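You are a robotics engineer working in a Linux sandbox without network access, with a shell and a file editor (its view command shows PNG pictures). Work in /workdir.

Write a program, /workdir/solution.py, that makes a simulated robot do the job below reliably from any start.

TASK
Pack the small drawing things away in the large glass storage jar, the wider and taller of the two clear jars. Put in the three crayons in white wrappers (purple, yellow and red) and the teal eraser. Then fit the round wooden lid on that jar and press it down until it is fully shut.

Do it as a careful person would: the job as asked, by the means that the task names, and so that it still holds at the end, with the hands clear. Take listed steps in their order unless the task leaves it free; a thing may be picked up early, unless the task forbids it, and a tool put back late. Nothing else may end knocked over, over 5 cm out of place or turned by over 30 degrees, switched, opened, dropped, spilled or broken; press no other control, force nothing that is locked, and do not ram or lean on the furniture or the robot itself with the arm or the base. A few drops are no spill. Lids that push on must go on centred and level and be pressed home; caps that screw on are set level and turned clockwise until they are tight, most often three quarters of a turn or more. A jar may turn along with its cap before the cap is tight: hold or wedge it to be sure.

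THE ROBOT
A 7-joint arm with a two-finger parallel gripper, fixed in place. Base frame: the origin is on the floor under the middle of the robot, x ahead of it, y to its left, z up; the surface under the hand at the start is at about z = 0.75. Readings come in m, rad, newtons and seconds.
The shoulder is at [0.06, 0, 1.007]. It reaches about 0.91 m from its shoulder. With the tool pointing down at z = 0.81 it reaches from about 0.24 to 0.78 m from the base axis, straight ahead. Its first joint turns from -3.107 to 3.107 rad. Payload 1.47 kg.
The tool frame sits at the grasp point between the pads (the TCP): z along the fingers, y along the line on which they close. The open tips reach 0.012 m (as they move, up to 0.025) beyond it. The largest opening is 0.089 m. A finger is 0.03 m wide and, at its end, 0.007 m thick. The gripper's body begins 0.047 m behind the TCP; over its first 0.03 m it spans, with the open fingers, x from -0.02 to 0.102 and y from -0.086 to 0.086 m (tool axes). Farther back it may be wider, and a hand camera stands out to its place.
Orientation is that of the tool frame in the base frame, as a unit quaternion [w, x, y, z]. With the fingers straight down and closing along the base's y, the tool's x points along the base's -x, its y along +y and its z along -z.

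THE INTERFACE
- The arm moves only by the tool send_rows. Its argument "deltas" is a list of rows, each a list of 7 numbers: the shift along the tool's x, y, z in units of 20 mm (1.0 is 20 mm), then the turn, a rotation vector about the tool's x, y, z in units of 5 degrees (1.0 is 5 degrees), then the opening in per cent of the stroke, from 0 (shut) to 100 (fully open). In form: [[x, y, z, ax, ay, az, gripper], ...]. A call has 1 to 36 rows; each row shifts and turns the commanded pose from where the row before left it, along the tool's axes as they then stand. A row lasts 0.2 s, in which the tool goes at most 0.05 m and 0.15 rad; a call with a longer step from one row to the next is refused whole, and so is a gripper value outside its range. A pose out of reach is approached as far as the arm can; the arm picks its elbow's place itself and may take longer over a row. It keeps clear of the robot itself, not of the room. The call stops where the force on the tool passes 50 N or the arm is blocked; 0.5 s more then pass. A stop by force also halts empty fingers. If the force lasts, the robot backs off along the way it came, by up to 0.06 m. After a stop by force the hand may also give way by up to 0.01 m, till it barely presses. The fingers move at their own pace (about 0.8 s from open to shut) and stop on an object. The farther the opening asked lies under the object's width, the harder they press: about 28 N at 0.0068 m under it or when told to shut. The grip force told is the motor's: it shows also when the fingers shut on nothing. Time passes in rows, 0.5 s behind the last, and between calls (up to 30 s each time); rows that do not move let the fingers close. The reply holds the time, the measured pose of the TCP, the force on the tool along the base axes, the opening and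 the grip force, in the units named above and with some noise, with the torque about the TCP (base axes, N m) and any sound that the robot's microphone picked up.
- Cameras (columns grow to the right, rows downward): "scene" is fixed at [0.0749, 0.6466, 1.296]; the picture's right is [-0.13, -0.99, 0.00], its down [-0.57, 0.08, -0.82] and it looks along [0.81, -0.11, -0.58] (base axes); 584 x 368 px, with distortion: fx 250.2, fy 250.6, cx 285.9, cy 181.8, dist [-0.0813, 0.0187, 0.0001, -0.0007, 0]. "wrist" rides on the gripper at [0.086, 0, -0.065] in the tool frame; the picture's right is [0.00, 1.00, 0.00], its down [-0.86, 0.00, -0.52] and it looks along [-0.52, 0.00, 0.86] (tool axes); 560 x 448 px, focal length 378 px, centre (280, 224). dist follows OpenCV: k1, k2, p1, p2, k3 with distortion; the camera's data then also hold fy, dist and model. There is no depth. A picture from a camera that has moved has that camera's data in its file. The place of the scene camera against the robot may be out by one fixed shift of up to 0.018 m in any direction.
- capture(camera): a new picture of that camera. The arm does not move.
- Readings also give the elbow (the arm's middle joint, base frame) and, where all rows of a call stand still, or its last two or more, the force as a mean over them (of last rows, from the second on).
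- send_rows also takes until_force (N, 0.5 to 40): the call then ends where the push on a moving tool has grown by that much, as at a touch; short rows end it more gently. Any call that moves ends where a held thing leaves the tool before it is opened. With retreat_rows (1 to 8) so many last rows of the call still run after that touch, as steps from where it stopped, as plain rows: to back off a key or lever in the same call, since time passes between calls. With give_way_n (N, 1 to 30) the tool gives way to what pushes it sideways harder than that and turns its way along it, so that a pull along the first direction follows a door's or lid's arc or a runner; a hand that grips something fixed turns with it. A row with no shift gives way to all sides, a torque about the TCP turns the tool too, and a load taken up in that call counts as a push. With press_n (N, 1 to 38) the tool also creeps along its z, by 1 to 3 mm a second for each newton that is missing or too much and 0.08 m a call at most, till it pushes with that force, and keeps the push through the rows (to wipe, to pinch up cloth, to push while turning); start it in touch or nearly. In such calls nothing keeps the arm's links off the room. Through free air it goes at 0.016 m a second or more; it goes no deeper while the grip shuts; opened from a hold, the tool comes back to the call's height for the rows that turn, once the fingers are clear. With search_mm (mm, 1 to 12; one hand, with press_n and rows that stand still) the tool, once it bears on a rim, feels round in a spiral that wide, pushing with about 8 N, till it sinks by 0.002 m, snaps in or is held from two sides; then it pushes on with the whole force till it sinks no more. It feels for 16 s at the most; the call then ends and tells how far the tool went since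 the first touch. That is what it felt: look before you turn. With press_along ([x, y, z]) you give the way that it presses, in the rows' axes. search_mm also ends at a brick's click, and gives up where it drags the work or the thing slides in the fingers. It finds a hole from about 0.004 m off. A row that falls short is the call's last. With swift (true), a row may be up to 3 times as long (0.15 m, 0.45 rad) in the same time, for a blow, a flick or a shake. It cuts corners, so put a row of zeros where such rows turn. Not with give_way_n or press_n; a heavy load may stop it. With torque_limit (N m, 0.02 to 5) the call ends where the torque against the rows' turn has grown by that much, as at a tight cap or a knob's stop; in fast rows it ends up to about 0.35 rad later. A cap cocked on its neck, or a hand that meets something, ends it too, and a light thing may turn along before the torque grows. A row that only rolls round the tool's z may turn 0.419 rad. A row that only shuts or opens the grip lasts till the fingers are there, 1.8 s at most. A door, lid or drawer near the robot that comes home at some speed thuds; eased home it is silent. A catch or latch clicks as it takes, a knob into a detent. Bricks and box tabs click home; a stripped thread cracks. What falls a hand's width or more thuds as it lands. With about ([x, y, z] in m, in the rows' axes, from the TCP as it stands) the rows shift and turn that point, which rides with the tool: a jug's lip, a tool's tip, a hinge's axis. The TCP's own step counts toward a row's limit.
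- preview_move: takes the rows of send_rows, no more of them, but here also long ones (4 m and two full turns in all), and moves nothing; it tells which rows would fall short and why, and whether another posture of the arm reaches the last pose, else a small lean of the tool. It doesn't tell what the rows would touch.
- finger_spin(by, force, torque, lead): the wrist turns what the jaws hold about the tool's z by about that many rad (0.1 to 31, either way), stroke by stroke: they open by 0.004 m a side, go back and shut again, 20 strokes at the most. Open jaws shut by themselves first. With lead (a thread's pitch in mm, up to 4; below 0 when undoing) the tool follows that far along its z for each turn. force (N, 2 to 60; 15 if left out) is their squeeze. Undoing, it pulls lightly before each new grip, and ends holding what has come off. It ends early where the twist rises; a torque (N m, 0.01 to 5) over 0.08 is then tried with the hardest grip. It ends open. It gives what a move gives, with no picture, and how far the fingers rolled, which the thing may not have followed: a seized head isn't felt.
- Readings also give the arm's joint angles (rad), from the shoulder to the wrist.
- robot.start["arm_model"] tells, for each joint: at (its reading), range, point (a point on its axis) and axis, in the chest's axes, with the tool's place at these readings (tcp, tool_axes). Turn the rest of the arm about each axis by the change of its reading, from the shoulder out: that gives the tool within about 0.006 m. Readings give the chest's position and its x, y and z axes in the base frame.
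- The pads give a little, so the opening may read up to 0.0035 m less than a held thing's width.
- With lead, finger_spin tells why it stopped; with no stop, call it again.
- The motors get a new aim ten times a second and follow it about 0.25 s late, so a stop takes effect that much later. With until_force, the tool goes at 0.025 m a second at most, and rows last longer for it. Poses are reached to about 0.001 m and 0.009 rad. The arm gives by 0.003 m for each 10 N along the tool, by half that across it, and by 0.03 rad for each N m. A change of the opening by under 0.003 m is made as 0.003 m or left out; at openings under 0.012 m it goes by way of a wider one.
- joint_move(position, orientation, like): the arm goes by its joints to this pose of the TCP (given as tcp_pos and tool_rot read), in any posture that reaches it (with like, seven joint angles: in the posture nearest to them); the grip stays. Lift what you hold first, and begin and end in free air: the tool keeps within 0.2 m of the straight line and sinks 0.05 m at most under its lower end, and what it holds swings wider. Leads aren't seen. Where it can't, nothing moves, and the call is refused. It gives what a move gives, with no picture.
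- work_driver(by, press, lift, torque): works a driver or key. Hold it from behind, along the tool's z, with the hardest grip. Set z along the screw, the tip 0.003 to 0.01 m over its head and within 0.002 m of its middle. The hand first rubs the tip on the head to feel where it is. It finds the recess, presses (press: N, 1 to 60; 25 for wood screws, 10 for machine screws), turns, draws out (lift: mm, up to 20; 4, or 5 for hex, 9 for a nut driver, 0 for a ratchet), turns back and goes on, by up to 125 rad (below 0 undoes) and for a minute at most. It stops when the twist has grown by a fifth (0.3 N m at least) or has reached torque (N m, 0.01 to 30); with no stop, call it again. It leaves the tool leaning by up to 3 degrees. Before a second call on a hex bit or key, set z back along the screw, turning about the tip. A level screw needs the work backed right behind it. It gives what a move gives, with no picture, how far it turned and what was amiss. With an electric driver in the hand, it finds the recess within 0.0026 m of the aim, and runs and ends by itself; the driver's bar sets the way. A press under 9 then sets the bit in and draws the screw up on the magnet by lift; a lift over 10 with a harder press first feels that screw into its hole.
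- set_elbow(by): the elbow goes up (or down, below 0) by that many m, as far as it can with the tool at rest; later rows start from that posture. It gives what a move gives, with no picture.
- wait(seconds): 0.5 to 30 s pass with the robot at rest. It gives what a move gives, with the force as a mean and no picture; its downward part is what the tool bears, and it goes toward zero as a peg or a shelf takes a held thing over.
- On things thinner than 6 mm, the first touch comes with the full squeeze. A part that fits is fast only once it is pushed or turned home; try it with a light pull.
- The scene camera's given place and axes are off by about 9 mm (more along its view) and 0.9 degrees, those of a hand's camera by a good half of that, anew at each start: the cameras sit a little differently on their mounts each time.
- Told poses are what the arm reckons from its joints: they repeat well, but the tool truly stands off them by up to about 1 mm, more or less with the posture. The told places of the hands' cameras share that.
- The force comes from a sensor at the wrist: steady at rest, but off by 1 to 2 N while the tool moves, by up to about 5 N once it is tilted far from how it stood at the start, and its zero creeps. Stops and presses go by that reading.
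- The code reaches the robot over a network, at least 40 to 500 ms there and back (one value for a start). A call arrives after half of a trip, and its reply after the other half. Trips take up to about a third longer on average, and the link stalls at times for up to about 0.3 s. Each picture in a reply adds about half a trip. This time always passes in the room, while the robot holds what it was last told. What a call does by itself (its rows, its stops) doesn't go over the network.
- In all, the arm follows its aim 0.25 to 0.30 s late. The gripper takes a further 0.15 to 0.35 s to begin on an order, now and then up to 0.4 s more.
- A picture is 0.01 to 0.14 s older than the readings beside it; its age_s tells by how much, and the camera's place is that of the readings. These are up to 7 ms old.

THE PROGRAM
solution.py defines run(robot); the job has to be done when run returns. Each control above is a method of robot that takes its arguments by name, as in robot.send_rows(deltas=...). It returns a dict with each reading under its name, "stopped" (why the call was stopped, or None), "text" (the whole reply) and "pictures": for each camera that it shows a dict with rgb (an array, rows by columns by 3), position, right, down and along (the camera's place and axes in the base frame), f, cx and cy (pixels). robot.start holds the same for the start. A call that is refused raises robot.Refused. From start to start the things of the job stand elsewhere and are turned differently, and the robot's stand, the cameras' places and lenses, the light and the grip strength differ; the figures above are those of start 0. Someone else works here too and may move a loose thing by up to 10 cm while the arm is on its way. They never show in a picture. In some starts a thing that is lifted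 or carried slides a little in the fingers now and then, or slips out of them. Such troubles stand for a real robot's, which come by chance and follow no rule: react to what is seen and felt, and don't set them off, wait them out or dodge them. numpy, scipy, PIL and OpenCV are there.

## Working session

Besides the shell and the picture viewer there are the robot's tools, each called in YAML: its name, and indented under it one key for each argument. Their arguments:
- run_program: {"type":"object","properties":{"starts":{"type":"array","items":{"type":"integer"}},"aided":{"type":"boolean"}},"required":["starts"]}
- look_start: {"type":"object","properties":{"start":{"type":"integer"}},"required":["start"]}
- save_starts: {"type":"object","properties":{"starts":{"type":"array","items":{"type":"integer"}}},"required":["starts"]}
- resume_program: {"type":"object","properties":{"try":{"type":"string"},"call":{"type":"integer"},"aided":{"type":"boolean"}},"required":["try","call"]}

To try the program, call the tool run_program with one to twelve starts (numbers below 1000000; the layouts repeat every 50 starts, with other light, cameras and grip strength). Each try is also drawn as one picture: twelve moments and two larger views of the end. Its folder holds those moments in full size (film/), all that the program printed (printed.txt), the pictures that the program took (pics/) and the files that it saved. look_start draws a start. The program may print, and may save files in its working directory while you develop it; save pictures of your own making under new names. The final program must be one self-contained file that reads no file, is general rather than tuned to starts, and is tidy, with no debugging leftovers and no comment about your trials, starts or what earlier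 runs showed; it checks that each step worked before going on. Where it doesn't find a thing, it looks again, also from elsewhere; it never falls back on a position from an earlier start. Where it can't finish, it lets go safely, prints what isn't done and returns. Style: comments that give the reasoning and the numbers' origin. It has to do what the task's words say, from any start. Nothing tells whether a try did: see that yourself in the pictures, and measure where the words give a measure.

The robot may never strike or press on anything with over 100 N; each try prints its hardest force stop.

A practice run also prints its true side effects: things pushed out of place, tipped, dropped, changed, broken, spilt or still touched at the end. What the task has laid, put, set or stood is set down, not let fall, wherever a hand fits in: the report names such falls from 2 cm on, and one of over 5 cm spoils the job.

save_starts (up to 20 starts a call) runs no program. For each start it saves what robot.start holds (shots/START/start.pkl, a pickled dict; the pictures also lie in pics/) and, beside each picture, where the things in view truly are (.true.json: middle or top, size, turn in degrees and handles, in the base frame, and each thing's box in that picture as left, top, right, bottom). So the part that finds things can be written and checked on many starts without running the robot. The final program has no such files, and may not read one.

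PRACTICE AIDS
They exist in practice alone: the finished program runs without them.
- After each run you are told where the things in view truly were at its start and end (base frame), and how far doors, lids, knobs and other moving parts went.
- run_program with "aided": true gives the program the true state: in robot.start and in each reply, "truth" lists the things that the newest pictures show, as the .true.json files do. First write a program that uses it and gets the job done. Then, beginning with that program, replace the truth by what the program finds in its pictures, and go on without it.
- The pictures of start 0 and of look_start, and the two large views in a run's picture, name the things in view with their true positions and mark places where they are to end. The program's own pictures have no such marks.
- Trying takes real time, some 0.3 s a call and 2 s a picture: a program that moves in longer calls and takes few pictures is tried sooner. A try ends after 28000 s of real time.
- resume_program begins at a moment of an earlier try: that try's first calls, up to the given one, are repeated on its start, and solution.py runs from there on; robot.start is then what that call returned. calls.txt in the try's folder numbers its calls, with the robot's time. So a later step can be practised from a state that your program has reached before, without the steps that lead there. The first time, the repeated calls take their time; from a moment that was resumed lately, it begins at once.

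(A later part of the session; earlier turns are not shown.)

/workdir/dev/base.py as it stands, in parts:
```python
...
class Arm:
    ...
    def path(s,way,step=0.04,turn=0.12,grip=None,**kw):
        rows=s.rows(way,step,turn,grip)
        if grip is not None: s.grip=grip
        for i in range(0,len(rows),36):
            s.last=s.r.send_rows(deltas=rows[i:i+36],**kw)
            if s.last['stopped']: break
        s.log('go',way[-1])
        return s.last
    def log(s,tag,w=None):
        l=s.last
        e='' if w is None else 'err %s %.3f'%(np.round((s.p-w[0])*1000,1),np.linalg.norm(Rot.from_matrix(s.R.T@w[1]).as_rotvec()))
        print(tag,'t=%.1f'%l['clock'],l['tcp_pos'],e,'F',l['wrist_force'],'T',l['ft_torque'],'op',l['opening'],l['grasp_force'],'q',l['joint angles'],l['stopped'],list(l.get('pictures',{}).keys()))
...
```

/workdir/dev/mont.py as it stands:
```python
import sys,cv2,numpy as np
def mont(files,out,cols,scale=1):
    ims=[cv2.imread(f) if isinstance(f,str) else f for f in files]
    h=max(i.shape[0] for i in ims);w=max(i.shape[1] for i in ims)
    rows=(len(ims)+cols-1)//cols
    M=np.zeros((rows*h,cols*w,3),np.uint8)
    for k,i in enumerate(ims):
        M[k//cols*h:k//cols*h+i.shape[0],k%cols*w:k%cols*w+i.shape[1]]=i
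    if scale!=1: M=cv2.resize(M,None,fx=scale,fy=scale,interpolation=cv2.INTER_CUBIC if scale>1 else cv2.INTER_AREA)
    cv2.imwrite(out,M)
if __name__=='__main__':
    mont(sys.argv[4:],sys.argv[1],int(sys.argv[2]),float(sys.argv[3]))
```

run_program:
  starts: [1,2,3,4,5,7,8,9,10,11,12,13]
  aided: true

```text
start 1: the program ran to its end; ended at 38 s after 33 calls; force stops 0; side effects: none; picture: runs/013_start1/film.png
truly, at the start (base frame, m): crayon middle [0.202, 0.555, 0.754], turned -121.0 degrees; glass storage jar middle [0.428, 0.319, 0.832], turned 36.0 degrees; crayon middle [0.429, 0.558, 0.754], turned 92.0 degrees; crayon middle [0.125, 0.699, 0.754], turned -117.0 degrees; eraser middle [0.251, 0.678, 0.756], turned -54.0 degrees
truly, at the end (base frame, m): crayon middle [0.202, 0.555, 0.754], turned -121.0 degrees; glass storage jar middle [0.428, 0.319, 0.832], turned 36.0 degrees; crayon middle [0.429, 0.558, 0.754], turned 92.0 degrees; crayon middle [0.125, 0.699, 0.754], turned -117.0 degrees; eraser middle [0.251, 0.678, 0.756], turned -54.0 degrees; lid middle [0.608, 0.226, 0.763], turned 135.0 degrees; brush pot middle [0.827, 0.354, 0.805], turned 135.0 degrees; glass jar middle [0.767, 0.477, 0.802], turned 135.0 degrees; masking tape middle [0.948, 0.24, 0.762], turned 135.0 degrees
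truly, parts that move: wooden paint box lid turns from 0 (shut) to 112 (open) degrees: 112 at the start, 112 to 112 on the way, 112 at the end; bamboo slats turns from 100 (shut) to 0 (open) degrees: 100.2 at the start, 100.2 to 100.2 on the way, 100.2 at the end; bamboo slats turns from 58 (shut) to 0 (open) degrees: 57.9 at the start, 57.9 to 57.9 on the way, 57.9 at the end; bamboo slats turns from 48 (shut) to 0 (open) degrees: 47.8 at the start, 47.8 to 47.8 on the way, 47.8 at the end; bamboo slats turns from 30 (shut) to 0 (open) degrees: -0 at the start, -0 to -0 on the way, -0 at the end; bamboo slats turns from -9 (shut) to 0 (open) degrees: -8.8 at the start, -8.8 to -8.8 on the way, -8.8 at the end; bamboo slats turns from -17 (shut) to 0 (open) degrees: -17 at the start, -17 to -17 on the way, -17 at the end; bamboo slats turns from 30 (shut) to 0 (open) degrees: 0 at the start, 0 to 0 on the way, 0 at the end

start 2: the program ran to its end; ended at 39 s after 36 calls; force stops 0; side effects: none; picture: runs/013_start2/film.png
truly, at the start (base frame, m): crayon middle [0.344, 0.407, 0.754], turned 63.0 degrees; glass storage jar middle [0.472, 0.346, 0.832], turned 166.0 degrees; crayon middle [0.183, 0.462, 0.754], turned 126.0 degrees; crayon middle [0.288, 0.496, 0.754], turned -3.0 degrees; eraser middle [0.249, 0.581, 0.756], turned 2.0 degrees
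truly, at the end (base frame, m): crayon middle [0.344, 0.407, 0.754], turned 63.0 degrees; glass storage jar middle [0.472, 0.346, 0.832], turned 166.0 degrees; crayon middle [0.183, 0.462, 0.754], turned 126.0 degrees; crayon middle [0.288, 0.496, 0.754], turned -3.0 degrees; eraser middle [0.249, 0.581, 0.756], turned 2.0 degrees; lid middle [0.573, 0.191, 0.763], turned 135.0 degrees; brush pot middle [0.792, 0.318, 0.805], turned 135.0 degrees; glass jar middle [0.732, 0.442, 0.802], turned 135.0 degrees; masking tape middle [0.912, 0.205, 0.762], turned 135.0 degrees
truly, parts that move: wooden paint box lid turns from 0 (shut) to 112 (open) degrees: 112 at the start, 112 to 112 on the way, 112 at the end; brass hook turns from 0 (shut) to 80 (open) degrees: 80 at the start, 80 to 80 on the way, 80 at the end; bamboo slats turns from 100 (shut) to 0 (open) degrees: 100.2 at the start, 100.2 to 100.2 on the way, 100.2 at the end; bamboo slats turns from 100 (shut) to 0 (open) degrees: 100.2 at the start, 100.2 to 100.2 on the way, 100.2 at the end; bamboo slats turns from 48 (shut) to 0 (open) degrees: 47.8 at the start, 47.8 to 47.8 on the way, 47.8 at the end; bamboo slats turns from 58 (shut) to 0 (open) degrees: 57.9 at the start, 57.9 to 57.9 on the way, 57.9 at the end; bamboo slats turns from -9 (shut) to 0 (open) degrees: -8.8 at the start, -8.8 to -8.8 on the way, -8.8 at the end; bamboo slats turns from 30 (shut) to 0 (open) degrees: -0 at the start, -0 to -0 on the way, -0 at the end

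start 3: the program ran to its end; ended at 39 s after 33 calls; force stops 0; side effects: none; picture: runs/013_start3/film.png
truly, at the start (base frame, m): crayon middle [0.376, 0.441, 0.754], turned 29.0 degrees; glass storage jar middle [0.354, 0.279, 0.832], turned -122.0 degrees; crayon middle [0.237, 0.493, 0.754], turned 122.0 degrees; crayon middle [0.154, 0.648, 0.754], turned -108.0 degrees; eraser middle [0.179, 0.397, 0.756], turned 105.0 degrees; lid middle [0.502, 0.191, 0.763], turned 135.0 degrees
truly, at the end (base frame, m): crayon middle [0.376, 0.441, 0.754], turned 29.0 degrees; glass storage jar middle [0.354, 0.279, 0.832], turned -122.0 degrees; crayon middle [0.237, 0.493, 0.754], turned 122.0 degrees; crayon middle [0.154, 0.648, 0.754], turned -108.0 degrees; eraser middle [0.179, 0.397, 0.756], turned 105.0 degrees; lid middle [0.502, 0.191, 0.763], turned 135.0 degrees; blue paintbrush middle [0.694, 0.331, 0.852], turned -5.0 degrees; green paintbrush middle [0.724, 0.288, 0.851], turned -126.0 degrees; yellow paintbrush middle [0.745, 0.334, 0.852], turned 115.0 degrees; brush pot middle [0.721, 0.318, 0.805], turned 135.0 degrees; glass jar middle [0.661, 0.442, 0.802], turned 135.0 degrees; wooden paint box lid middle [0.591, 0.542, 0.837], turned to 112.0 degrees (shut 0.0, open 112.0); masking tape middle [0.841, 0.205, 0.762], turned 135.0 degrees
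truly, parts that move: brass hook turns from 0 (shut) to 80 (open) degrees: 80 at the start, 80 to 80 on the way, 80 at the end; wooden paint box lid turns from 0 (shut) to 112 (open) degrees: 112 at the start, 112 to 112 on the way, 112 at the end; water mist bottle trigger turns from 0 (shut) to 20 (open) degrees: -0 at the start, -0 to -0 on the way, -0 at the end; bamboo slats turns from 100 (shut) to 0 (open) degrees: 100.2 at the start, 100.2 to 100.2 on the way, 100.2 at the end; bamboo slats turns from 58 (shut) to 0 (open) degrees: 57.9 at the start, 57.9 to 57.9 on the way, 57.9 at the end; bamboo slats turns from 48 (shut) to 0 (open) degrees: 47.8 at the start, 47.8 to 47.8 on the way, 47.8 at the end; bamboo slats turns from 30 (shut) to 0 (open) degrees: -0 at the start, -0 to -0 on the way, -0 at the end; bamboo slats turns from -9 (shut) to 0 (open) degrees: -8.8 at the start, -8.8 to -8.8 on the way, -8.8 at the end

start 4: the program ran to its end; ended at 45 s after 36 calls; force stops 0; side effects: none; picture: runs/013_start4/film.png
truly, at the start (base frame, m): crayon middle [0.325, 0.32, 0.754], turned 118.0 degrees; glass storage jar middle [0.346, 0.458, 0.832], turned 149.0 degrees; crayon middle [0.353, 0.612, 0.754], turned -94.0 degrees; crayon middle [0.203, 0.534, 0.754], turned -68.0 degrees; eraser middle [0.521, 0.455, 0.756], turned 102.0 degrees
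truly, at the end (base frame, m): crayon middle [0.325, 0.32, 0.754], turned 118.0 degrees; glass storage jar middle [0.346, 0.458, 0.832], turned 149.0 degrees; crayon middle [0.353, 0.612, 0.754], turned -94.0 degrees; crayon middle [0.203, 0.534, 0.754], turned -68.0 degrees; eraser middle [0.521, 0.455, 0.756], turned 102.0 degrees; lid middle [0.608, 0.156, 0.763], turned 135.0 degrees; blue paintbrush middle [0.8, 0.295, 0.852], turned -5.0 degrees; green paintbrush middle [0.83, 0.253, 0.851], turned -126.0 degrees; yellow paintbrush middle [0.851, 0.299, 0.852], turned 115.0 degrees; brush pot middle [0.827, 0.283, 0.805], turned 135.0 degrees; glass jar middle [0.767, 0.407, 0.802], turned 135.0 degrees; wooden paint box lid middle [0.697, 0.506, 0.837], turned to 112.0 degrees (shut 0.0, open 112.0); masking tape middle [0.948, 0.17, 0.762], turned 135.0 degrees
truly, parts that move: wooden paint box lid turns from 0 (shut) to 112 (open) degrees: 112 at the start, 112 to 112 on the way, 112 at the end; brass hook turns from 0 (shut) to 80 (open) degrees: 80 at the start, 80 to 80 on the way, 80 at the end; bamboo slats turns from 100 (shut) to 0 (open) degrees: 100.2 at the start, 100.2 to 100.2 on the way, 100.2 at the end; bamboo slats turns from 48 (shut) to 0 (open) degrees: 47.8 at the start, 47.8 to 47.8 on the way, 47.8 at the end; bamboo slats turns from 58 (shut) to 0 (open) degrees: 57.9 at the start, 57.9 to 57.9 on the way, 57.9 at the end; bamboo slats turns from -9 (shut) to 0 (open) degrees: -8.8 at the start, -8.8 to -8.8 on the way, -8.8 at the end; bamboo slats turns from 30 (shut) to 0 (open) degrees: -0 at the start, -0 to -0 on the way, -0 at the end; bamboo slats turns from -17 (shut) to 0 (open) degrees: -17 at the start, -17 to -17 on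 the way, -17 at the end

start 5: the program ran to its end; ended at 49 s after 33 calls; force stops 0; side effects: none; picture: runs/013_start5/film.png
truly, at the start (base frame, m): crayon middle [0.375, 0.296, 0.754], turned -166.0 degrees; glass storage jar middle [0.442, 0.192, 0.832], turned -153.0 degrees; crayon middle [0.315, 0.421, 0.754], turned 91.0 degrees; crayon middle [0.105, 0.523, 0.754], turned -107.0 degrees; eraser middle [0.173, 0.581, 0.756], turned 117.0 degrees
truly, at the end (base frame, m): crayon middle [0.375, 0.296, 0.754], turned -166.0 degrees; glass storage jar middle [0.442, 0.192, 0.832], turned -153.0 degrees; crayon middle [0.315, 0.421, 0.754], turned 91.0 degrees; crayon middle [0.105, 0.523, 0.754], turned -107.0 degrees; eraser middle [0.173, 0.581, 0.756], turned 117.0 degrees; lid middle [0.573, 0.12, 0.763], turned 135.0 degrees; blue paintbrush middle [0.765, 0.26, 0.852], turned -5.0 degrees; green paintbrush middle [0.795, 0.218, 0.851], turned -126.0 degrees; yellow paintbrush middle [0.815, 0.264, 0.852], turned 115.0 degrees; brush pot middle [0.792, 0.247, 0.805], turned 135.0 degrees; glass jar middle [0.732, 0.371, 0.802], turned 135.0 degrees; wooden paint box lid middle [0.662, 0.471, 0.837], turned to 112.0 degrees (shut 0.0, open 112.0); masking tape middle [0.912, 0.134, 0.762], turned 135.0 degrees
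truly, parts that move: wooden paint box lid turns from 0 (shut) to 112 (open) degrees: 112 at the start, 112 to 112 on the way, 112 at the end; bamboo slats turns from 100 (shut) to 0 (open) degrees: 100.2 at the start, 100.2 to 100.2 on the way, 100.2 at the end; bamboo slats turns from 48 (shut) to 0 (open) degrees: 47.8 at the start, 47.8 to 47.8 on the way, 47.8 at the end; bamboo slats turns from 58 (shut) to 0 (open) degrees: 57.9 at the start, 57.9 to 57.9 on the way, 57.9 at the end; brass hook turns from 0 (shut) to 80 (open) degrees: 80 at the start, 80 to 80 on the way, 80 at the end; bamboo slats turns from -9 (shut) to 0 (open) degrees: -8.8 at the start, -8.8 to -8.8 on the way, -8.8 at the end; bamboo slats turns from 30 (shut) to 0 (open) degrees: -0 at the start, -0 to -0 on the way, -0 at the end; bamboo slats turns from -17 (shut) to 0 (open) degrees: -17 at the start, -17 to -17 on the way, -17 at the end

start 7: the program ran to its end; ended at 43 s after 33 calls; force stops 0; side effects: none; picture: runs/013_start7/film.png
truly, at the start (base frame, m): crayon middle [0.422, 0.284, 0.754], turned 74.0 degrees; glass storage jar middle [0.276, 0.463, 0.832], turned 138.0 degrees; crayon middle [0.238, 0.687, 0.754], turned -75.0 degrees; crayon middle [0.1, 0.7, 0.754], turned 22.0 degrees; eraser middle [0.186, 0.59, 0.756], turned -20.0 degrees
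truly, at the end (base frame, m): crayon middle [0.422, 0.284, 0.754], turned 74.0 degrees; glass storage jar middle [0.276, 0.463, 0.832], turned 138.0 degrees; crayon middle [0.238, 0.687, 0.754], turned -75.0 degrees; crayon middle [0.1, 0.7, 0.754], turned 22.0 degrees; eraser middle [0.186, 0.59, 0.756], turned -20.0 degrees; lid middle [0.537, 0.226, 0.763], turned 135.0 degrees; green paintbrush middle [0.759, 0.324, 0.851], turned -126.0 degrees; brush pot middle [0.757, 0.354, 0.805], turned 135.0 degrees; glass jar middle [0.697, 0.477, 0.802], turned 135.0 degrees; masking tape middle [0.877, 0.24, 0.762], turned 135.0 degrees
truly, parts that move: wooden paint box lid turns from 0 (shut) to 112 (open) degrees: 112 at the start, 112 to 112 on the way, 112 at the end; brass hook turns from 0 (shut) to 80 (open) degrees: 80 at the start, 80 to 80 on the way, 80 at the end; bamboo slats turns from 100 (shut) to 0 (open) degrees: 100.2 at the start, 100.2 to 100.2 on the way, 100.2 at the end; bamboo slats turns from 48 (shut) to 0 (open) degrees: 47.8 at the start, 47.8 to 47.8 on the way, 47.8 at the end; bamboo slats turns from 58 (shut) to 0 (open) degrees: 57.9 at the start, 57.9 to 57.9 on the way, 57.9 at the end; bamboo slats turns from -9 (shut) to 0 (open) degrees: -8.8 at the start, -8.8 to -8.8 on the way, -8.8 at the end; bamboo slats turns from 30 (shut) to 0 (open) degrees: -0 at the start, -0 to -0 on the way, -0 at the end; bamboo slats turns from -17 (shut) to 0 (open) degrees: -17 at the start, -17 to -17 on the way, -17 at the end

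start 8: the program ran to its end; ended at 44 s after 33 calls; force stops 0; side effects: none; picture: runs/013_start8/film.png
truly, at the start (base frame, m): crayon middle [0.246, 0.448, 0.754], turned -155.0 degrees; glass storage jar middle [0.535, 0.417, 0.832], turned 156.0 degrees; crayon middle [0.204, 0.501, 0.754], turned -173.0 degrees; crayon middle [0.245, 0.722, 0.754], turned -46.0 degrees; eraser middle [0.334, 0.363, 0.756], turned -74.0 degrees
truly, at the end (base frame, m): crayon middle [0.246, 0.448, 0.754], turned -155.0 degrees; glass storage jar middle [0.535, 0.417, 0.832], turned 156.0 degrees; crayon middle [0.204, 0.501, 0.754], turned -173.0 degrees; crayon middle [0.245, 0.722, 0.754], turned -46.0 degrees; eraser middle [0.334, 0.363, 0.756], turned -74.0 degrees; lid middle [0.537, 0.226, 0.763], turned 135.0 degrees; blue paintbrush middle [0.73, 0.366, 0.852], turned -5.0 degrees; green paintbrush middle [0.759, 0.324, 0.851], turned -126.0 degrees; yellow paintbrush middle [0.78, 0.37, 0.852], turned 115.0 degrees; brush pot middle [0.757, 0.354, 0.805], turned 135.0 degrees; brass hook middle [0.6, 0.568, 0.899], turned to 80.0 degrees (shut 0.0, open 80.0); glass jar middle [0.697, 0.477, 0.802], turned 135.0 degrees; wooden paint box lid middle [0.627, 0.577, 0.837], turned to 112.0 degrees (shut 0.0, open 112.0); masking tape middle [0.877, 0.24, 0.762], turned 135.0 degrees
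truly, parts that move: brass hook turns from 0 (shut) to 80 (open) degrees: 80 at the start, 80 to 80 on the way, 80 at the end; wooden paint box lid turns from 0 (shut) to 112 (open) degrees: 112 at the start, 112 to 112 on the way, 112 at the end; bamboo slats turns from 100 (shut) to 0 (open) degrees: 100.2 at the start, 100.2 to 100.2 on the way, 100.2 at the end; bamboo slats turns from 100 (shut) to 0 (open) degrees: 100.2 at the start, 100.2 to 100.2 on the way, 100.2 at the end; bamboo slats turns from 58 (shut) to 0 (open) degrees: 57.9 at the start, 57.9 to 57.9 on the way, 57.9 at the end; bamboo slats turns from 48 (shut) to 0 (open) degrees: 47.8 at the start, 47.8 to 47.8 on the way, 47.8 at the end; bamboo slats turns from 30 (shut) to 0 (open) degrees: -0 at the start, -0 to -0 on the way, -0 at the end; bamboo slats turns from -9 (shut) to 0 (open) degrees: -8.8 at the start, -8.8 to -8.8 on the way, -8.8 at the end

start 9: the program ran to its end; ended at 53 s after 33 calls; force stops 0; side effects: none; picture: runs/013_start9/film.png
truly, at the start (base frame, m): crayon middle [0.122, 0.498, 0.754], turned -69.0 degrees; glass storage jar middle [0.262, 0.418, 0.832], turned -171.0 degrees; crayon middle [0.264, 0.626, 0.754], turned 122.0 degrees; crayon middle [0.042, 0.599, 0.754], turned -158.0 degrees; eraser middle [0.431, 0.404, 0.756], turned -60.0 degrees
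truly, at the end (base frame, m): crayon middle [0.122, 0.498, 0.754], turned -69.0 degrees; glass storage jar middle [0.262, 0.418, 0.832], turned -171.0 degrees; crayon middle [0.264, 0.626, 0.754], turned 122.0 degrees; crayon middle [0.042, 0.599, 0.754], turned -158.0 degrees; eraser middle [0.431, 0.404, 0.756], turned -60.0 degrees; lid middle [0.502, 0.191, 0.763], turned 135.0 degrees; brush pot middle [0.721, 0.318, 0.805], turned 135.0 degrees; glass jar middle [0.661, 0.442, 0.802], turned 135.0 degrees; masking tape middle [0.841, 0.205, 0.762], turned 135.0 degrees
truly, parts that move: brass hook turns from 0 (shut) to 80 (open) degrees: 80 at the start, 80 to 80 on the way, 80 at the end; wooden paint box lid turns from 0 (shut) to 112 (open) degrees: 112 at the start, 112 to 112 on the way, 112 at the end; bamboo slats turns from 100 (shut) to 0 (open) degrees: 100.2 at the start, 100.2 to 100.2 on the way, 100.2 at the end; bamboo slats turns from 48 (shut) to 0 (open) degrees: 47.8 at the start, 47.8 to 47.8 on the way, 47.8 at the end; bamboo slats turns from 58 (shut) to 0 (open) degrees: 57.9 at the start, 57.9 to 57.9 on the way, 57.9 at the end; bamboo slats turns from -9 (shut) to 0 (open) degrees: -8.8 at the start, -8.8 to -8.8 on the way, -8.8 at the end; bamboo slats turns from -17 (shut) to 0 (open) degrees: -17 at the start, -17 to -17 on the way, -17 at the end; bamboo slats turns from 30 (shut) to 0 (open) degrees: 0 at the start, 0 to 0 on the way, 0 at the end

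start 10: the program ran to its end; ended at 56 s after 33 calls; force stops 0; side effects: none; picture: runs/013_start10/film.png
truly, at the start (base frame, m): crayon middle [0.41, 0.352, 0.754], turned 108.0 degrees; glass storage jar middle [0.521, 0.511, 0.832], turned 63.0 degrees; crayon middle [0.393, 0.608, 0.754], turned -66.0 degrees; crayon middle [0.1, 0.61, 0.754], turned -40.0 degrees; eraser middle [0.206, 0.711, 0.756], turned -168.0 degrees
truly, at the end (base frame, m): crayon middle [0.41, 0.352, 0.754], turned 108.0 degrees; glass storage jar middle [0.521, 0.511, 0.832], turned 63.0 degrees; crayon middle [0.393, 0.608, 0.754], turned -66.0 degrees; crayon middle [0.1, 0.61, 0.754], turned -40.0 degrees; eraser middle [0.206, 0.711, 0.756], turned -168.0 degrees; lid middle [0.573, 0.262, 0.763], turned 135.0 degrees; blue paintbrush middle [0.765, 0.401, 0.852], turned -5.0 degrees; yellow paintbrush middle [0.815, 0.405, 0.852], turned 115.0 degrees; brush pot middle [0.792, 0.389, 0.805], turned 135.0 degrees; glass jar middle [0.732, 0.513, 0.802], turned 135.0 degrees; wooden paint box lid middle [0.662, 0.612, 0.837], turned to 112.0 degrees (shut 0.0, open 112.0); masking tape middle [0.912, 0.276, 0.762], turned 135.0 degrees
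truly, parts that move: wooden paint box lid turns from 0 (shut) to 112 (open) degrees: 112 at the start, 112 to 112 on the way, 112 at the end; bamboo slats turns from 100 (shut) to 0 (open) degrees: 100.2 at the start, 100.2 to 100.2 on the way, 100.2 at the end; bamboo slats turns from 58 (shut) to 0 (open) degrees: 57.9 at the start, 57.9 to 57.9 on the way, 57.9 at the end; bamboo slats turns from 48 (shut) to 0 (open) degrees: 47.8 at the start, 47.8 to 47.8 on the way, 47.8 at the end; bamboo slats turns from 30 (shut) to 0 (open) degrees: -0 at the start, -0 to -0 on the way, -0 at the end; brass hook turns from 0 (shut) to 80 (open) degrees: 80 at the start, 80 to 80 on the way, 80 at the end; bamboo slats turns from -9 (shut) to 0 (open) degrees: -8.8 at the start, -8.8 to -8.8 on the way, -8.8 at the end; bamboo slats turns from -17 (shut) to 0 (open) degrees: -17 at the start, -17 to -17 on the way, -17 at the end

start 11: the program ran to its end; ended at 45 s after 36 calls; force stops 0; side effects: none; picture: runs/013_start11/film.png
truly, at the start (base frame, m): crayon middle [0.318, 0.321, 0.754], turned -47.0 degrees; glass storage jar middle [0.52, 0.327, 0.832], turned -78.0 degrees; crayon middle [0.204, 0.542, 0.754], turned 96.0 degrees; crayon middle [0.238, 0.617, 0.754], turned -76.0 degrees; eraser middle [0.376, 0.444, 0.756], turned 113.0 degrees
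truly, at the end (base frame, m): crayon middle [0.318, 0.321, 0.754], turned -47.0 degrees; glass storage jar middle [0.52, 0.327, 0.832], turned -78.0 degrees; crayon middle [0.204, 0.542, 0.754], turned 96.0 degrees; crayon middle [0.238, 0.617, 0.754], turned -76.0 degrees; eraser middle [0.376, 0.444, 0.756], turned 113.0 degrees; lid middle [0.608, 0.156, 0.763], turned 135.0 degrees; blue paintbrush middle [0.801, 0.295, 0.852], turned -5.0 degrees; green paintbrush middle [0.83, 0.253, 0.851], turned -126.0 degrees; yellow paintbrush middle [0.851, 0.299, 0.852], turned 115.0 degrees; brush pot middle [0.827, 0.283, 0.805], turned 135.0 degrees; glass jar middle [0.767, 0.407, 0.802], turned 135.0 degrees; wooden paint box lid middle [0.697, 0.506, 0.837], turned to 112.0 degrees (shut 0.0, open 112.0); masking tape middle [0.948, 0.17, 0.762], turned 135.0 degrees
truly, parts that move: wooden paint box lid turns from 0 (shut) to 112 (open) degrees: 112 at the start, 112 to 112 on the way, 112 at the end; brass hook turns from 0 (shut) to 80 (open) degrees: 80 at the start, 80 to 80 on the way, 80 at the end; bamboo slats turns from 100 (shut) to 0 (open) degrees: 100.2 at the start, 100.2 to 100.2 on the way, 100.2 at the end; bamboo slats turns from 58 (shut) to 0 (open) degrees: 57.9 at the start, 57.9 to 57.9 on the way, 57.9 at the end; bamboo slats turns from 48 (shut) to 0 (open) degrees: 47.8 at the start, 47.8 to 47.8 on the way, 47.8 at the end; bamboo slats turns from -9 (shut) to 0 (open) degrees: -8.8 at the start, -8.8 to -8.8 on the way, -8.8 at the end; bamboo slats turns from 30 (shut) to 0 (open) degrees: -0 at the start, -0 to -0 on the way, -0 at the end; bamboo slats turns from -17 (shut) to 0 (open) degrees: -17 at the start, -17 to -17 on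 the way, -17 at the end

start 12: the program ran to its end; ended at 42 s after 36 calls; force stops 0; side effects: none; picture: runs/013_start12/film.png
truly, at the start (base frame, m): crayon middle [0.407, 0.516, 0.754], turned -97.0 degrees; glass storage jar middle [0.508, 0.328, 0.832], turned -170.0 degrees; crayon middle [0.25, 0.387, 0.754], turned -51.0 degrees; crayon middle [0.224, 0.609, 0.754], turned 76.0 degrees; eraser middle [0.469, 0.465, 0.756], turned 46.0 degrees
truly, at the end (base frame, m): crayon middle [0.407, 0.516, 0.754], turned -97.0 degrees; glass storage jar middle [0.508, 0.328, 0.832], turned -170.0 degrees; crayon middle [0.25, 0.387, 0.754], turned -51.0 degrees; crayon middle [0.224, 0.609, 0.754], turned 76.0 degrees; eraser middle [0.469, 0.465, 0.756], turned 46.0 degrees; lid middle [0.573, 0.191, 0.763], turned 135.0 degrees; blue paintbrush middle [0.765, 0.331, 0.852], turned -5.0 degrees; green paintbrush middle [0.795, 0.288, 0.851], turned -126.0 degrees; yellow paintbrush middle [0.815, 0.334, 0.852], turned 115.0 degrees; brush pot middle [0.792, 0.318, 0.805], turned 135.0 degrees; glass jar middle [0.732, 0.442, 0.802], turned 135.0 degrees; wooden paint box lid middle [0.662, 0.542, 0.837], turned to 112.0 degrees (shut 0.0, open 112.0); masking tape middle [0.912, 0.205, 0.762], turned 135.0 degrees
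truly, parts that move: wooden paint box lid turns from 0 (shut) to 112 (open) degrees: 112 at the start, 112 to 112 on the way, 112 at the end; brass hook turns from 0 (shut) to 80 (open) degrees: 80 at the start, 80 to 80 on the way, 80 at the end; bamboo slats turns from 100 (shut) to 0 (open) degrees: 100.2 at the start, 100.2 to 100.2 on the way, 100.2 at the end; bamboo slats turns from 48 (shut) to 0 (open) degrees: 47.8 at the start, 47.8 to 47.8 on the way, 47.8 at the end; bamboo slats turns from 58 (shut) to 0 (open) degrees: 57.9 at the start, 57.9 to 57.9 on the way, 57.9 at the end; bamboo slats turns from -9 (shut) to 0 (open) degrees: -8.8 at the start, -8.8 to -8.8 on the way, -8.8 at the end; bamboo slats turns from 30 (shut) to 0 (open) degrees: -0 at the start, -0 to -0 on the way, -0 at the end; bamboo slats turns from -17 (shut) to 0 (open) degrees: -17 at the start, -17 to -17 on the way, -17 at the end

start 13: the program ran to its end; ended at 53 s after 36 calls; force stops 0; side effects: none; picture: runs/013_start13/film.png
truly, at the start (base frame, m): crayon middle [0.153, 0.449, 0.754], turned 53.0 degrees; glass storage jar middle [0.515, 0.397, 0.832], turned 127.0 degrees; crayon middle [0.433, 0.25, 0.754], turned -23.0 degrees; crayon middle [0.349, 0.43, 0.754], turned 153.0 degrees; eraser middle [0.337, 0.309, 0.756], turned -136.0 degrees; lid middle [0.537, 0.156, 0.763], turned 135.0 degrees; blue paintbrush middle [0.73, 0.295, 0.852], turned -5.0 degrees; green paintbrush middle [0.759, 0.253, 0.851], turned -126.0 degrees
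truly, at the end (base frame, m): crayon middle [0.153, 0.449, 0.754], turned 53.0 degrees; glass storage jar middle [0.515, 0.397, 0.832], turned 127.0 degrees; crayon middle [0.433, 0.25, 0.754], turned -23.0 degrees; crayon middle [0.349, 0.43, 0.754], turned 153.0 degrees; eraser middle [0.337, 0.309, 0.756], turned -136.0 degrees; lid middle [0.537, 0.156, 0.763], turned 135.0 degrees; blue paintbrush middle [0.73, 0.295, 0.852], turned -5.0 degrees; green paintbrush middle [0.759, 0.253, 0.851], turned -126.0 degrees; yellow paintbrush middle [0.78, 0.299, 0.852], turned 115.0 degrees; brush pot middle [0.757, 0.283, 0.805], turned 135.0 degrees; glass jar middle [0.697, 0.407, 0.802], turned 135.0 degrees; wooden paint box lid middle [0.627, 0.506, 0.837], turned to 112.0 degrees (shut 0.0, open 112.0); masking tape middle [0.877, 0.17, 0.762], turned 135.0 degrees
truly, parts that move: wooden paint box lid turns from 0 (shut) to 112 (open) degrees: 112 at the start, 112 to 112 on the way, 112 at the end; brass hook turns from 0 (shut) to 80 (open) degrees: 80 at the start, 80 to 80 on the way, 80 at the end; bamboo slats turns from 100 (shut) to 0 (open) degrees: 100.2 at the start, 100.2 to 100.2 on the way, 100.2 at the end; bamboo slats turns from 58 (shut) to 0 (open) degrees: 57.9 at the start, 57.9 to 57.9 on the way, 57.9 at the end; bamboo slats turns from 48 (shut) to 0 (open) degrees: 47.8 at the start, 47.8 to 47.8 on the way, 47.8 at the end; bamboo slats turns from 30 (shut) to 0 (open) degrees: -0 at the start, -0 to -0 on the way, -0 at the end; bamboo slats turns from -9 (shut) to 0 (open) degrees: -8.8 at the start, -8.8 to -8.8 on the way, -8.8 at the end; bamboo slats turns from -17 (shut) to 0 (open) degrees: -17 at the start, -17 to -17 on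 the way, -17 at the end
```

```bash
cd /workdir && cat > dev/geo.py <<'EOF'
import itertools

import cv2
import numpy as np
from scipy.optimize import least_squares, minimize
from scipy.spatial.transform import Rotation

TABLE = 0.75
UP = np.array([0.0, 0.0, 1.0])
CAMERA_PLACE = np.array([0.086, 0.0, -0.065])
CAMERA_AXES = np.array([[0.0, 1.0, 0.0], [-0.8552, 0.0, -0.5182], [-0.5182, 0.0, 0.8552]]).T
JAR_RADIUS, JAR_HEIGHT = 0.050, 0.164
RIM = TABLE + JAR_HEIGHT


def unit(v):
    return np.asarray(v, float) / np.linalg.norm(v)


def turn(rotation_vector):
    return Rotation.from_rotvec(np.asarray(rotation_vector, float)).as_matrix()


def level(angle):
    """The level unit vector(s) at this angle from the base's x."""
    return np.stack([np.cos(angle), np.sin(angle), np.zeros_like(angle, dtype=float)], -1)


def wrap(angle):
    return (angle + np.pi) % (2 * np.pi) - np.pi


def tip_reach(opening):
    """How far the finger tips stand out beyond the TCP: 0.012 m open, 0.025 m shut, on an arc."""
    return 0.025 - 0.013 * (opening / 0.089) ** 2
EOF
cat > dev/view.py <<'EOF'
def sample(image, pixels):
    """Bilinear samples of an image at an array of (column, row) places."""
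    flat = np.asarray(pixels, np.float32).reshape(-1, 2)
    padded = np.zeros((-(-len(flat) // 1024) * 1024, 2), np.float32)
    padded[:len(flat)] = flat
    out = cv2.remap(image, padded.reshape(-1, 1024, 2), None, cv2.INTER_LINEAR, borderMode=cv2.BORDER_CONSTANT)
    return out.reshape(len(padded), -1)[:len(flat)].reshape(pixels.shape[:-1] + image.shape[2:])


class View:
    """A picture of the wrist camera. `mount` is the shared correction of the camera's told pose:
    a shift and a rotation vector in the camera's own axes."""

    def __init__(self, picture, opening, mount):
        self.mount = mount
        self.log = np.log(picture["rgb"].astype(np.float32) + 8)
        self.told_place = np.array(picture["position"], float)
        axes = np.c_[picture["right"], picture["down"], picture["along"]]
        self.told_axes = Rotation.from_matrix(axes).as_matrix()
        self.f, self.centre = picture["f"], np.array([picture["cx"] - 0.5, picture["cy"] - 0.5])
        self.free = np.zeros(self.log.shape[:2], np.float32)
        self.free[3:-3, 3:-3] = 1
        tip = tip_reach(opening)
        for side in (-1, 1):
            finger = np.array([[x, side * (opening / 2 + y), tip + z] for x in (-0.017, 0.017) for y, z in
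                               ((-0.003, 0.002), (0.010, 0.002), (-0.003, -0.055), (0.03, -0.055))])
            local = ((finger - CAMERA_PLACE) @ CAMERA_AXES - mount[:3]) @ turn(mount[3:])
            self.hide(self.f * local[:, :2] / local[:, 2:] + self.centre)

    def hide(self, pixels):
        cv2.fillConvexPoly(self.free, cv2.convexHull(np.round(pixels).astype(np.int32)), 0)

    @property
    def place(self):
        return self.told_place + self.told_axes @ self.mount[:3]

    @property
    def axes(self):
        return self.told_axes @ turn(self.mount[3:])

    def project(self, points):
        local = (points - self.place) @ self.axes
        return self.f * local[..., :2] / np.maximum(local[..., 2:], 1e-3) + self.centre

    def rays(self, pixels):
        flat = (pixels - self.centre) / self.f
        return np.concatenate([flat, np.ones_like(flat[..., :1])], -1) @ self.axes.T

    def on_plane(self, pixels, z):
        rays = self.rays(pixels)
        return self.place + rays * ((z - self.place[2]) / np.minimum(rays[..., 2:], -1e-3))

    def sees(self, points):
        return sample(self.free, self.project(points)) > 0.99

    def from_above(self, z, step, reach=0.45):
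        """The picture laid on the level plane at z, `step` m a cell, as far as `reach` from under the
        camera. Gives the colours, where they are valid, and the cells' places; cell [j, i] is at x_i, y_j."""
        rows, columns = self.free.shape
        corners = self.on_plane(np.array([[0, 0], [columns, 0], [0, rows], [columns, rows]], float), z)[:, :2]
        low = np.maximum(corners.min(0), self.place[:2] - reach)
        high = np.maximum(np.minimum(corners.max(0), self.place[:2] + reach), low + 0.1)
        x, y = np.meshgrid(*(np.arange(int(a / step), int(b / step)) * step for a, b in zip(low, high)))
        cells = np.stack([x, y, np.full_like(x, z)], -1)
        pixels = self.project(cells)
        valid = (sample(self.free, pixels) > 0.99) & (np.linalg.norm(cells - self.place - (z - self.place[2]) * UP, axis=-1) < reach)
        return sample(self.log, pixels), valid, cells


def table_matches(views):
    """Pixel pairs at which two views show the same patch of the table's stains."""
    step, half, slack = 0.001, 16, 18
    maps = []
    for view in views:
        colours, valid, cells = view.from_above(TABLE, step, 0.4)
        detail = cv2.GaussianBlur(colours, (0, 0), 1.0) - cv2.GaussianBlur(colours, (0, 0), 5)
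        valid &= colours.mean(-1) > np.percentile(view.log.mean(-1), 75) - 0.9
        valid = cv2.erode(valid.astype(np.uint8), np.ones((2 * half + 9,) * 2), borderValue=0) > 0
        maps.append((detail, valid, cells))
    matches = []
    for a, b in itertools.combinations(range(len(views)), 2):
        (detail_a, valid_a, cells_a), (detail_b, valid_b, cells_b) = maps[a], maps[b]
        di, dj = np.round((cells_a[0, 0, :2] - cells_b[0, 0, :2]) / step).astype(int)
        here, there = [], []
        for j, i in np.argwhere(valid_a[::28, ::28]) * 28:
            m, n, r = j + dj, i + di, half + slack
            if not (r <= m < valid_b.shape[0] - r and r <= n < valid_b.shape[1] - r and valid_b[m, n]):
                continue
            fit = cv2.matchTemplate(detail_b[m - r:m + r + 1, n - r:n + r + 1],
                                    detail_a[j - half:j + half + 1, i - half:i + half + 1], cv2.TM_CCOEFF_NORMED)
            _, best, _, (u, v) = cv2.minMaxLoc(fit)
            if best < 0.6 or not (0 < u < 2 * slack and 0 < v < 2 * slack):
                continue
            patch = fit[v - 1:v + 2, u - 1:u + 2].astype(float)
            slope = np.array([patch[1, 2] - patch[1, 0], patch[2, 1] - patch[0, 1]]) / 2
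            cross = (patch[2, 2] + patch[0, 0] - patch[0, 2] - patch[2, 0]) / 4
            bend = -np.array([[patch[1, 2] + patch[1, 0] - 2 * best, cross], [cross, patch[2, 1] + patch[0, 1] - 2 * best]])
            if np.linalg.eigvalsh(bend)[0] < 0.04:      # a ridge: the patch could slide along it
                continue
            shift = np.array([u, v]) - slack + np.linalg.solve(bend, slope)
            here.append(cells_a[j, i])
            there.append(cells_b[m, n] + np.r_[shift * step, 0])
        if here:
            matches.append((views[a], views[a].project(np.array(here)), views[b], views[b].project(np.array(there))))
    return matches


def calibrate(views, mount):
    """Sets `mount` so that the table's stains fall on the same places from every view."""
    matches = table_matches(views)
    if not matches:
        return 0, np.inf
    spread = np.array([0.005] * 3 + [0.009] * 3)

    def gaps(trial):
        mount[:] = trial * spread
        return np.concatenate([(a.on_plane(pa, TABLE) - b.on_plane(pb, TABLE))[:, :2] for a, pa, b, pb in matches])

    trial = mount / spread
    for scale in (0.003, 0.001, 0.0004):
        trial = least_squares(lambda t: np.r_[gaps(t).ravel() / scale, 0.5 * t], trial, loss="cauchy").x
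    misfit = np.linalg.norm(gaps(trial), axis=1)
    return int((misfit < 0.001).sum()), np.median(misfit)
EOF
cat > dev/load.py <<'EOF'
import pickle,glob,re,time,sys,os
for _f in ('geo','view'): exec(open(f'/workdir/dev/{_f}.py').read())
np.set_printoptions(suppress=True,precision=4,linewidth=170)
RUNS=sorted(glob.glob('/workdir/runs/01[23]_start*/log.pkl'),key=lambda s:int(re.search(r'start(\d+)',s).group(1)))
def load(f,cal=True):
    L=pickle.load(open(f,'rb')); mf=f.replace('log.pkl','mount.npy')
    mount=np.load(mf) if cal and os.path.exists(mf) else np.zeros(6)
    V=[]
    for l in L:
        v=View(l,l['opening'],mount); v.tag=l['tag']; v.truth=l['truth']; v.rgb=l['rgb']; V.append(v)
    return V,mount
def tr(V,name):
    out={}
    for v in V:
        for t in v.truth:
            if t['name']==name: out[tuple(np.round(t['centre'],2))]=t
    return list(out.values())
def sid(f): return int(re.search(r'start(\d+)',f).group(1))
EOF
cat > dev/t_cal.py <<'EOF'
exec(open('/workdir/dev/load.py').read())
for f in RUNS:
    V,m=load(f,False); t=time.time()
    S=[v for v in V if v.tag in('start','survey')]
    r=calibrate(S,m); m1=m.copy(); t1=time.time()-t
    S=[v for v in V if v.tag in('survey','jar')]
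    r2=calibrate(S,m); m2=m.copy()
    r3=calibrate(V,m)
    print(sid(f),'%.1f'%t1,r[0],'%.2f'%(r[1]*1e3),r2[0],'%.2f'%(r2[1]*1e3),r3[0],'%.2f'%(r3[1]*1e3),np.round(m*1e3,1),np.round((m1-m)*1e3,1),np.round((m2-m)*1e3,1))
    np.save(f.replace('log.pkl','mount.npy'),m)
EOF
python3 dev/t_cal.py
```

```text
0 0.8 347 0.26 935 0.27 2891 0.28 [-0.7  4.2  0.8 -3.4 -1.2  2.5] [ 0.2  0.1  0.2  0.2 -0.2  0.7] [ 0.1  0.3  0.1  0.6 -0.3  0.1]
1 0.5 171 0.24 601 0.40 1766 0.44 [ 1.3  2.6 -5.4  4.7 -1.1  3.9] [0.6 0.4 0.5 0.5 0.4 2.1] [ 0.  -0.7 -0.1 -1.2 -0.1  0.3]
2 0.6 89 0.38 520 0.74 1181 0.77 [-0.   2.8 -5.3  0.7 -2.7  6.1] [ 0.4 -0.2 -0.9  1.1 -0.8  1.5] [-0.3  1.2 -0.5  2.4  1.   1.1]
3 0.6 256 0.22 593 0.37 2015 0.35 [-2.5  5.   1.7  3.4  3.7  4.9] [-0.2  1.7 -0.8  3.2 -0.1 -0.1] [ 0.2  0.6 -0.4  1.3 -0.3  0.3]
4 0.7 199 0.26 823 0.41 2355 0.36 [-1.4  1.5 -2.   0.3 -2.9  1.3] [-0.4 -0.3  0.3 -0.4  0.4 -0.4] [-0.5  0.4 -0.2  0.9  1.2  0.3]
5 0.7 224 0.31 603 0.33 1907 0.39 [-4.8  1.5 -1.6  3.   5.1  0.4] [-0.1  1.1 -0.1  1.7  0.  -1.5] [ 0.3  0.3  0.   0.4 -0.6  0.4]
7 0.5 192 0.21 675 0.23 2128 0.28 [ 4.3  3.8 -3.   4.  -3.9  1.8] [-0.   1.3  0.4  2.  -0.1  0.1] [ 0.1 -0.3 -0.1 -0.5 -0.2 -1.1]
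8 0.7 353 0.19 1283 0.31 3101 0.32 [ 0.4 -2.4 -3.5 -1.9 -8.4 12. ] [ 0.  -0.5 -0.2 -0.9  0.1  0.9] [ 0.2 -0.  -0.4 -0.  -0.5  0.2]
9 0.6 194 0.31 609 0.29 1985 0.30 [-3.7 -3.3  8.6 -4.   1.1  0.3] [ 0.   1.1 -0.2  2.1 -0.3 -0.2] [-0.   0.2 -0.3  0.6 -0.  -0.1]
10 0.7 158 0.25 1151 0.26 2719 0.28 [ 6.1  2.5 -6.7  1.7  4.2  2.9] [ 0.9  0.4  0.2  0.8 -1.5  0.4] [ 0.4 -0.   0.1  0.1 -0.9 -0.4]
11 0.5 207 0.26 1292 0.37 2917 0.33 [ 1.9  2.8 -3.8  8.2  1.7  4.3] [-0.3  0.9  0.6  1.2  0.  -1.1] [-0.2  0.2 -0.2  0.6  0.5  0.1]
12 0.6 248 0.19 1127 0.36 3174 0.37 [-3.7  2.8  0.6 -9.1 -1.8 -5.4] [ 0.2  0.2  0.5  0.4 -0.2  1. ] [-0.8  0.3  0.1  0.7  1.8  0.7]
13 0.6 154 0.25 998 0.26 2785 0.32 [-5.6 -4.6  8.9 -1.5 -4.   0.1] [ 0.5  0.4 -0.1  0.9 -0.7  0.1] [ 0.  -0.4  0.5 -1.  -0.1 -0.2]
```

```bash
cd /workdir && cat > dev/t_prof.py <<'EOF'
exec(open('/workdir/dev/load.py').read())
from mont import mont
ims=[]
for f in RUNS[:6]:
    V,m=load(f); J=np.array(tr(V,'glass storage jar')[0]['centre']); J[2]=TABLE
    for v in [v for v in V if v.tag=='jar'][:3]:
        c=v.project(J+[0,0,0.1]); S=2
        M=np.array([[S,0,220-S*c[0]],[0,S,220-S*c[1]]],float)
        im=cv2.warpAffine(v.rgb[...,::-1],M,(440,440),flags=cv2.INTER_CUBIC)
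        im=np.clip((im.astype(float)-40)*1.6,0,255).astype(np.uint8)
        for z in (0,0.164):
            for p in v.project(J+[0,0,z]+0.05*level(np.arange(0,6.28,0.4))):
                q=M@np.r_[p,1]; cv2.circle(im,(int(q[0]*8),int(q[1]*8)),8,(0,0,255),-1,cv2.LINE_AA,3)
        ims.append(im)
mont(ims[:12],'v/a.png',4)
EOF
cd dev && cd .. && PYTHONPATH=$PYTHONPATH:dev python3 dev/t_prof.py
```

```text
(no output)
```

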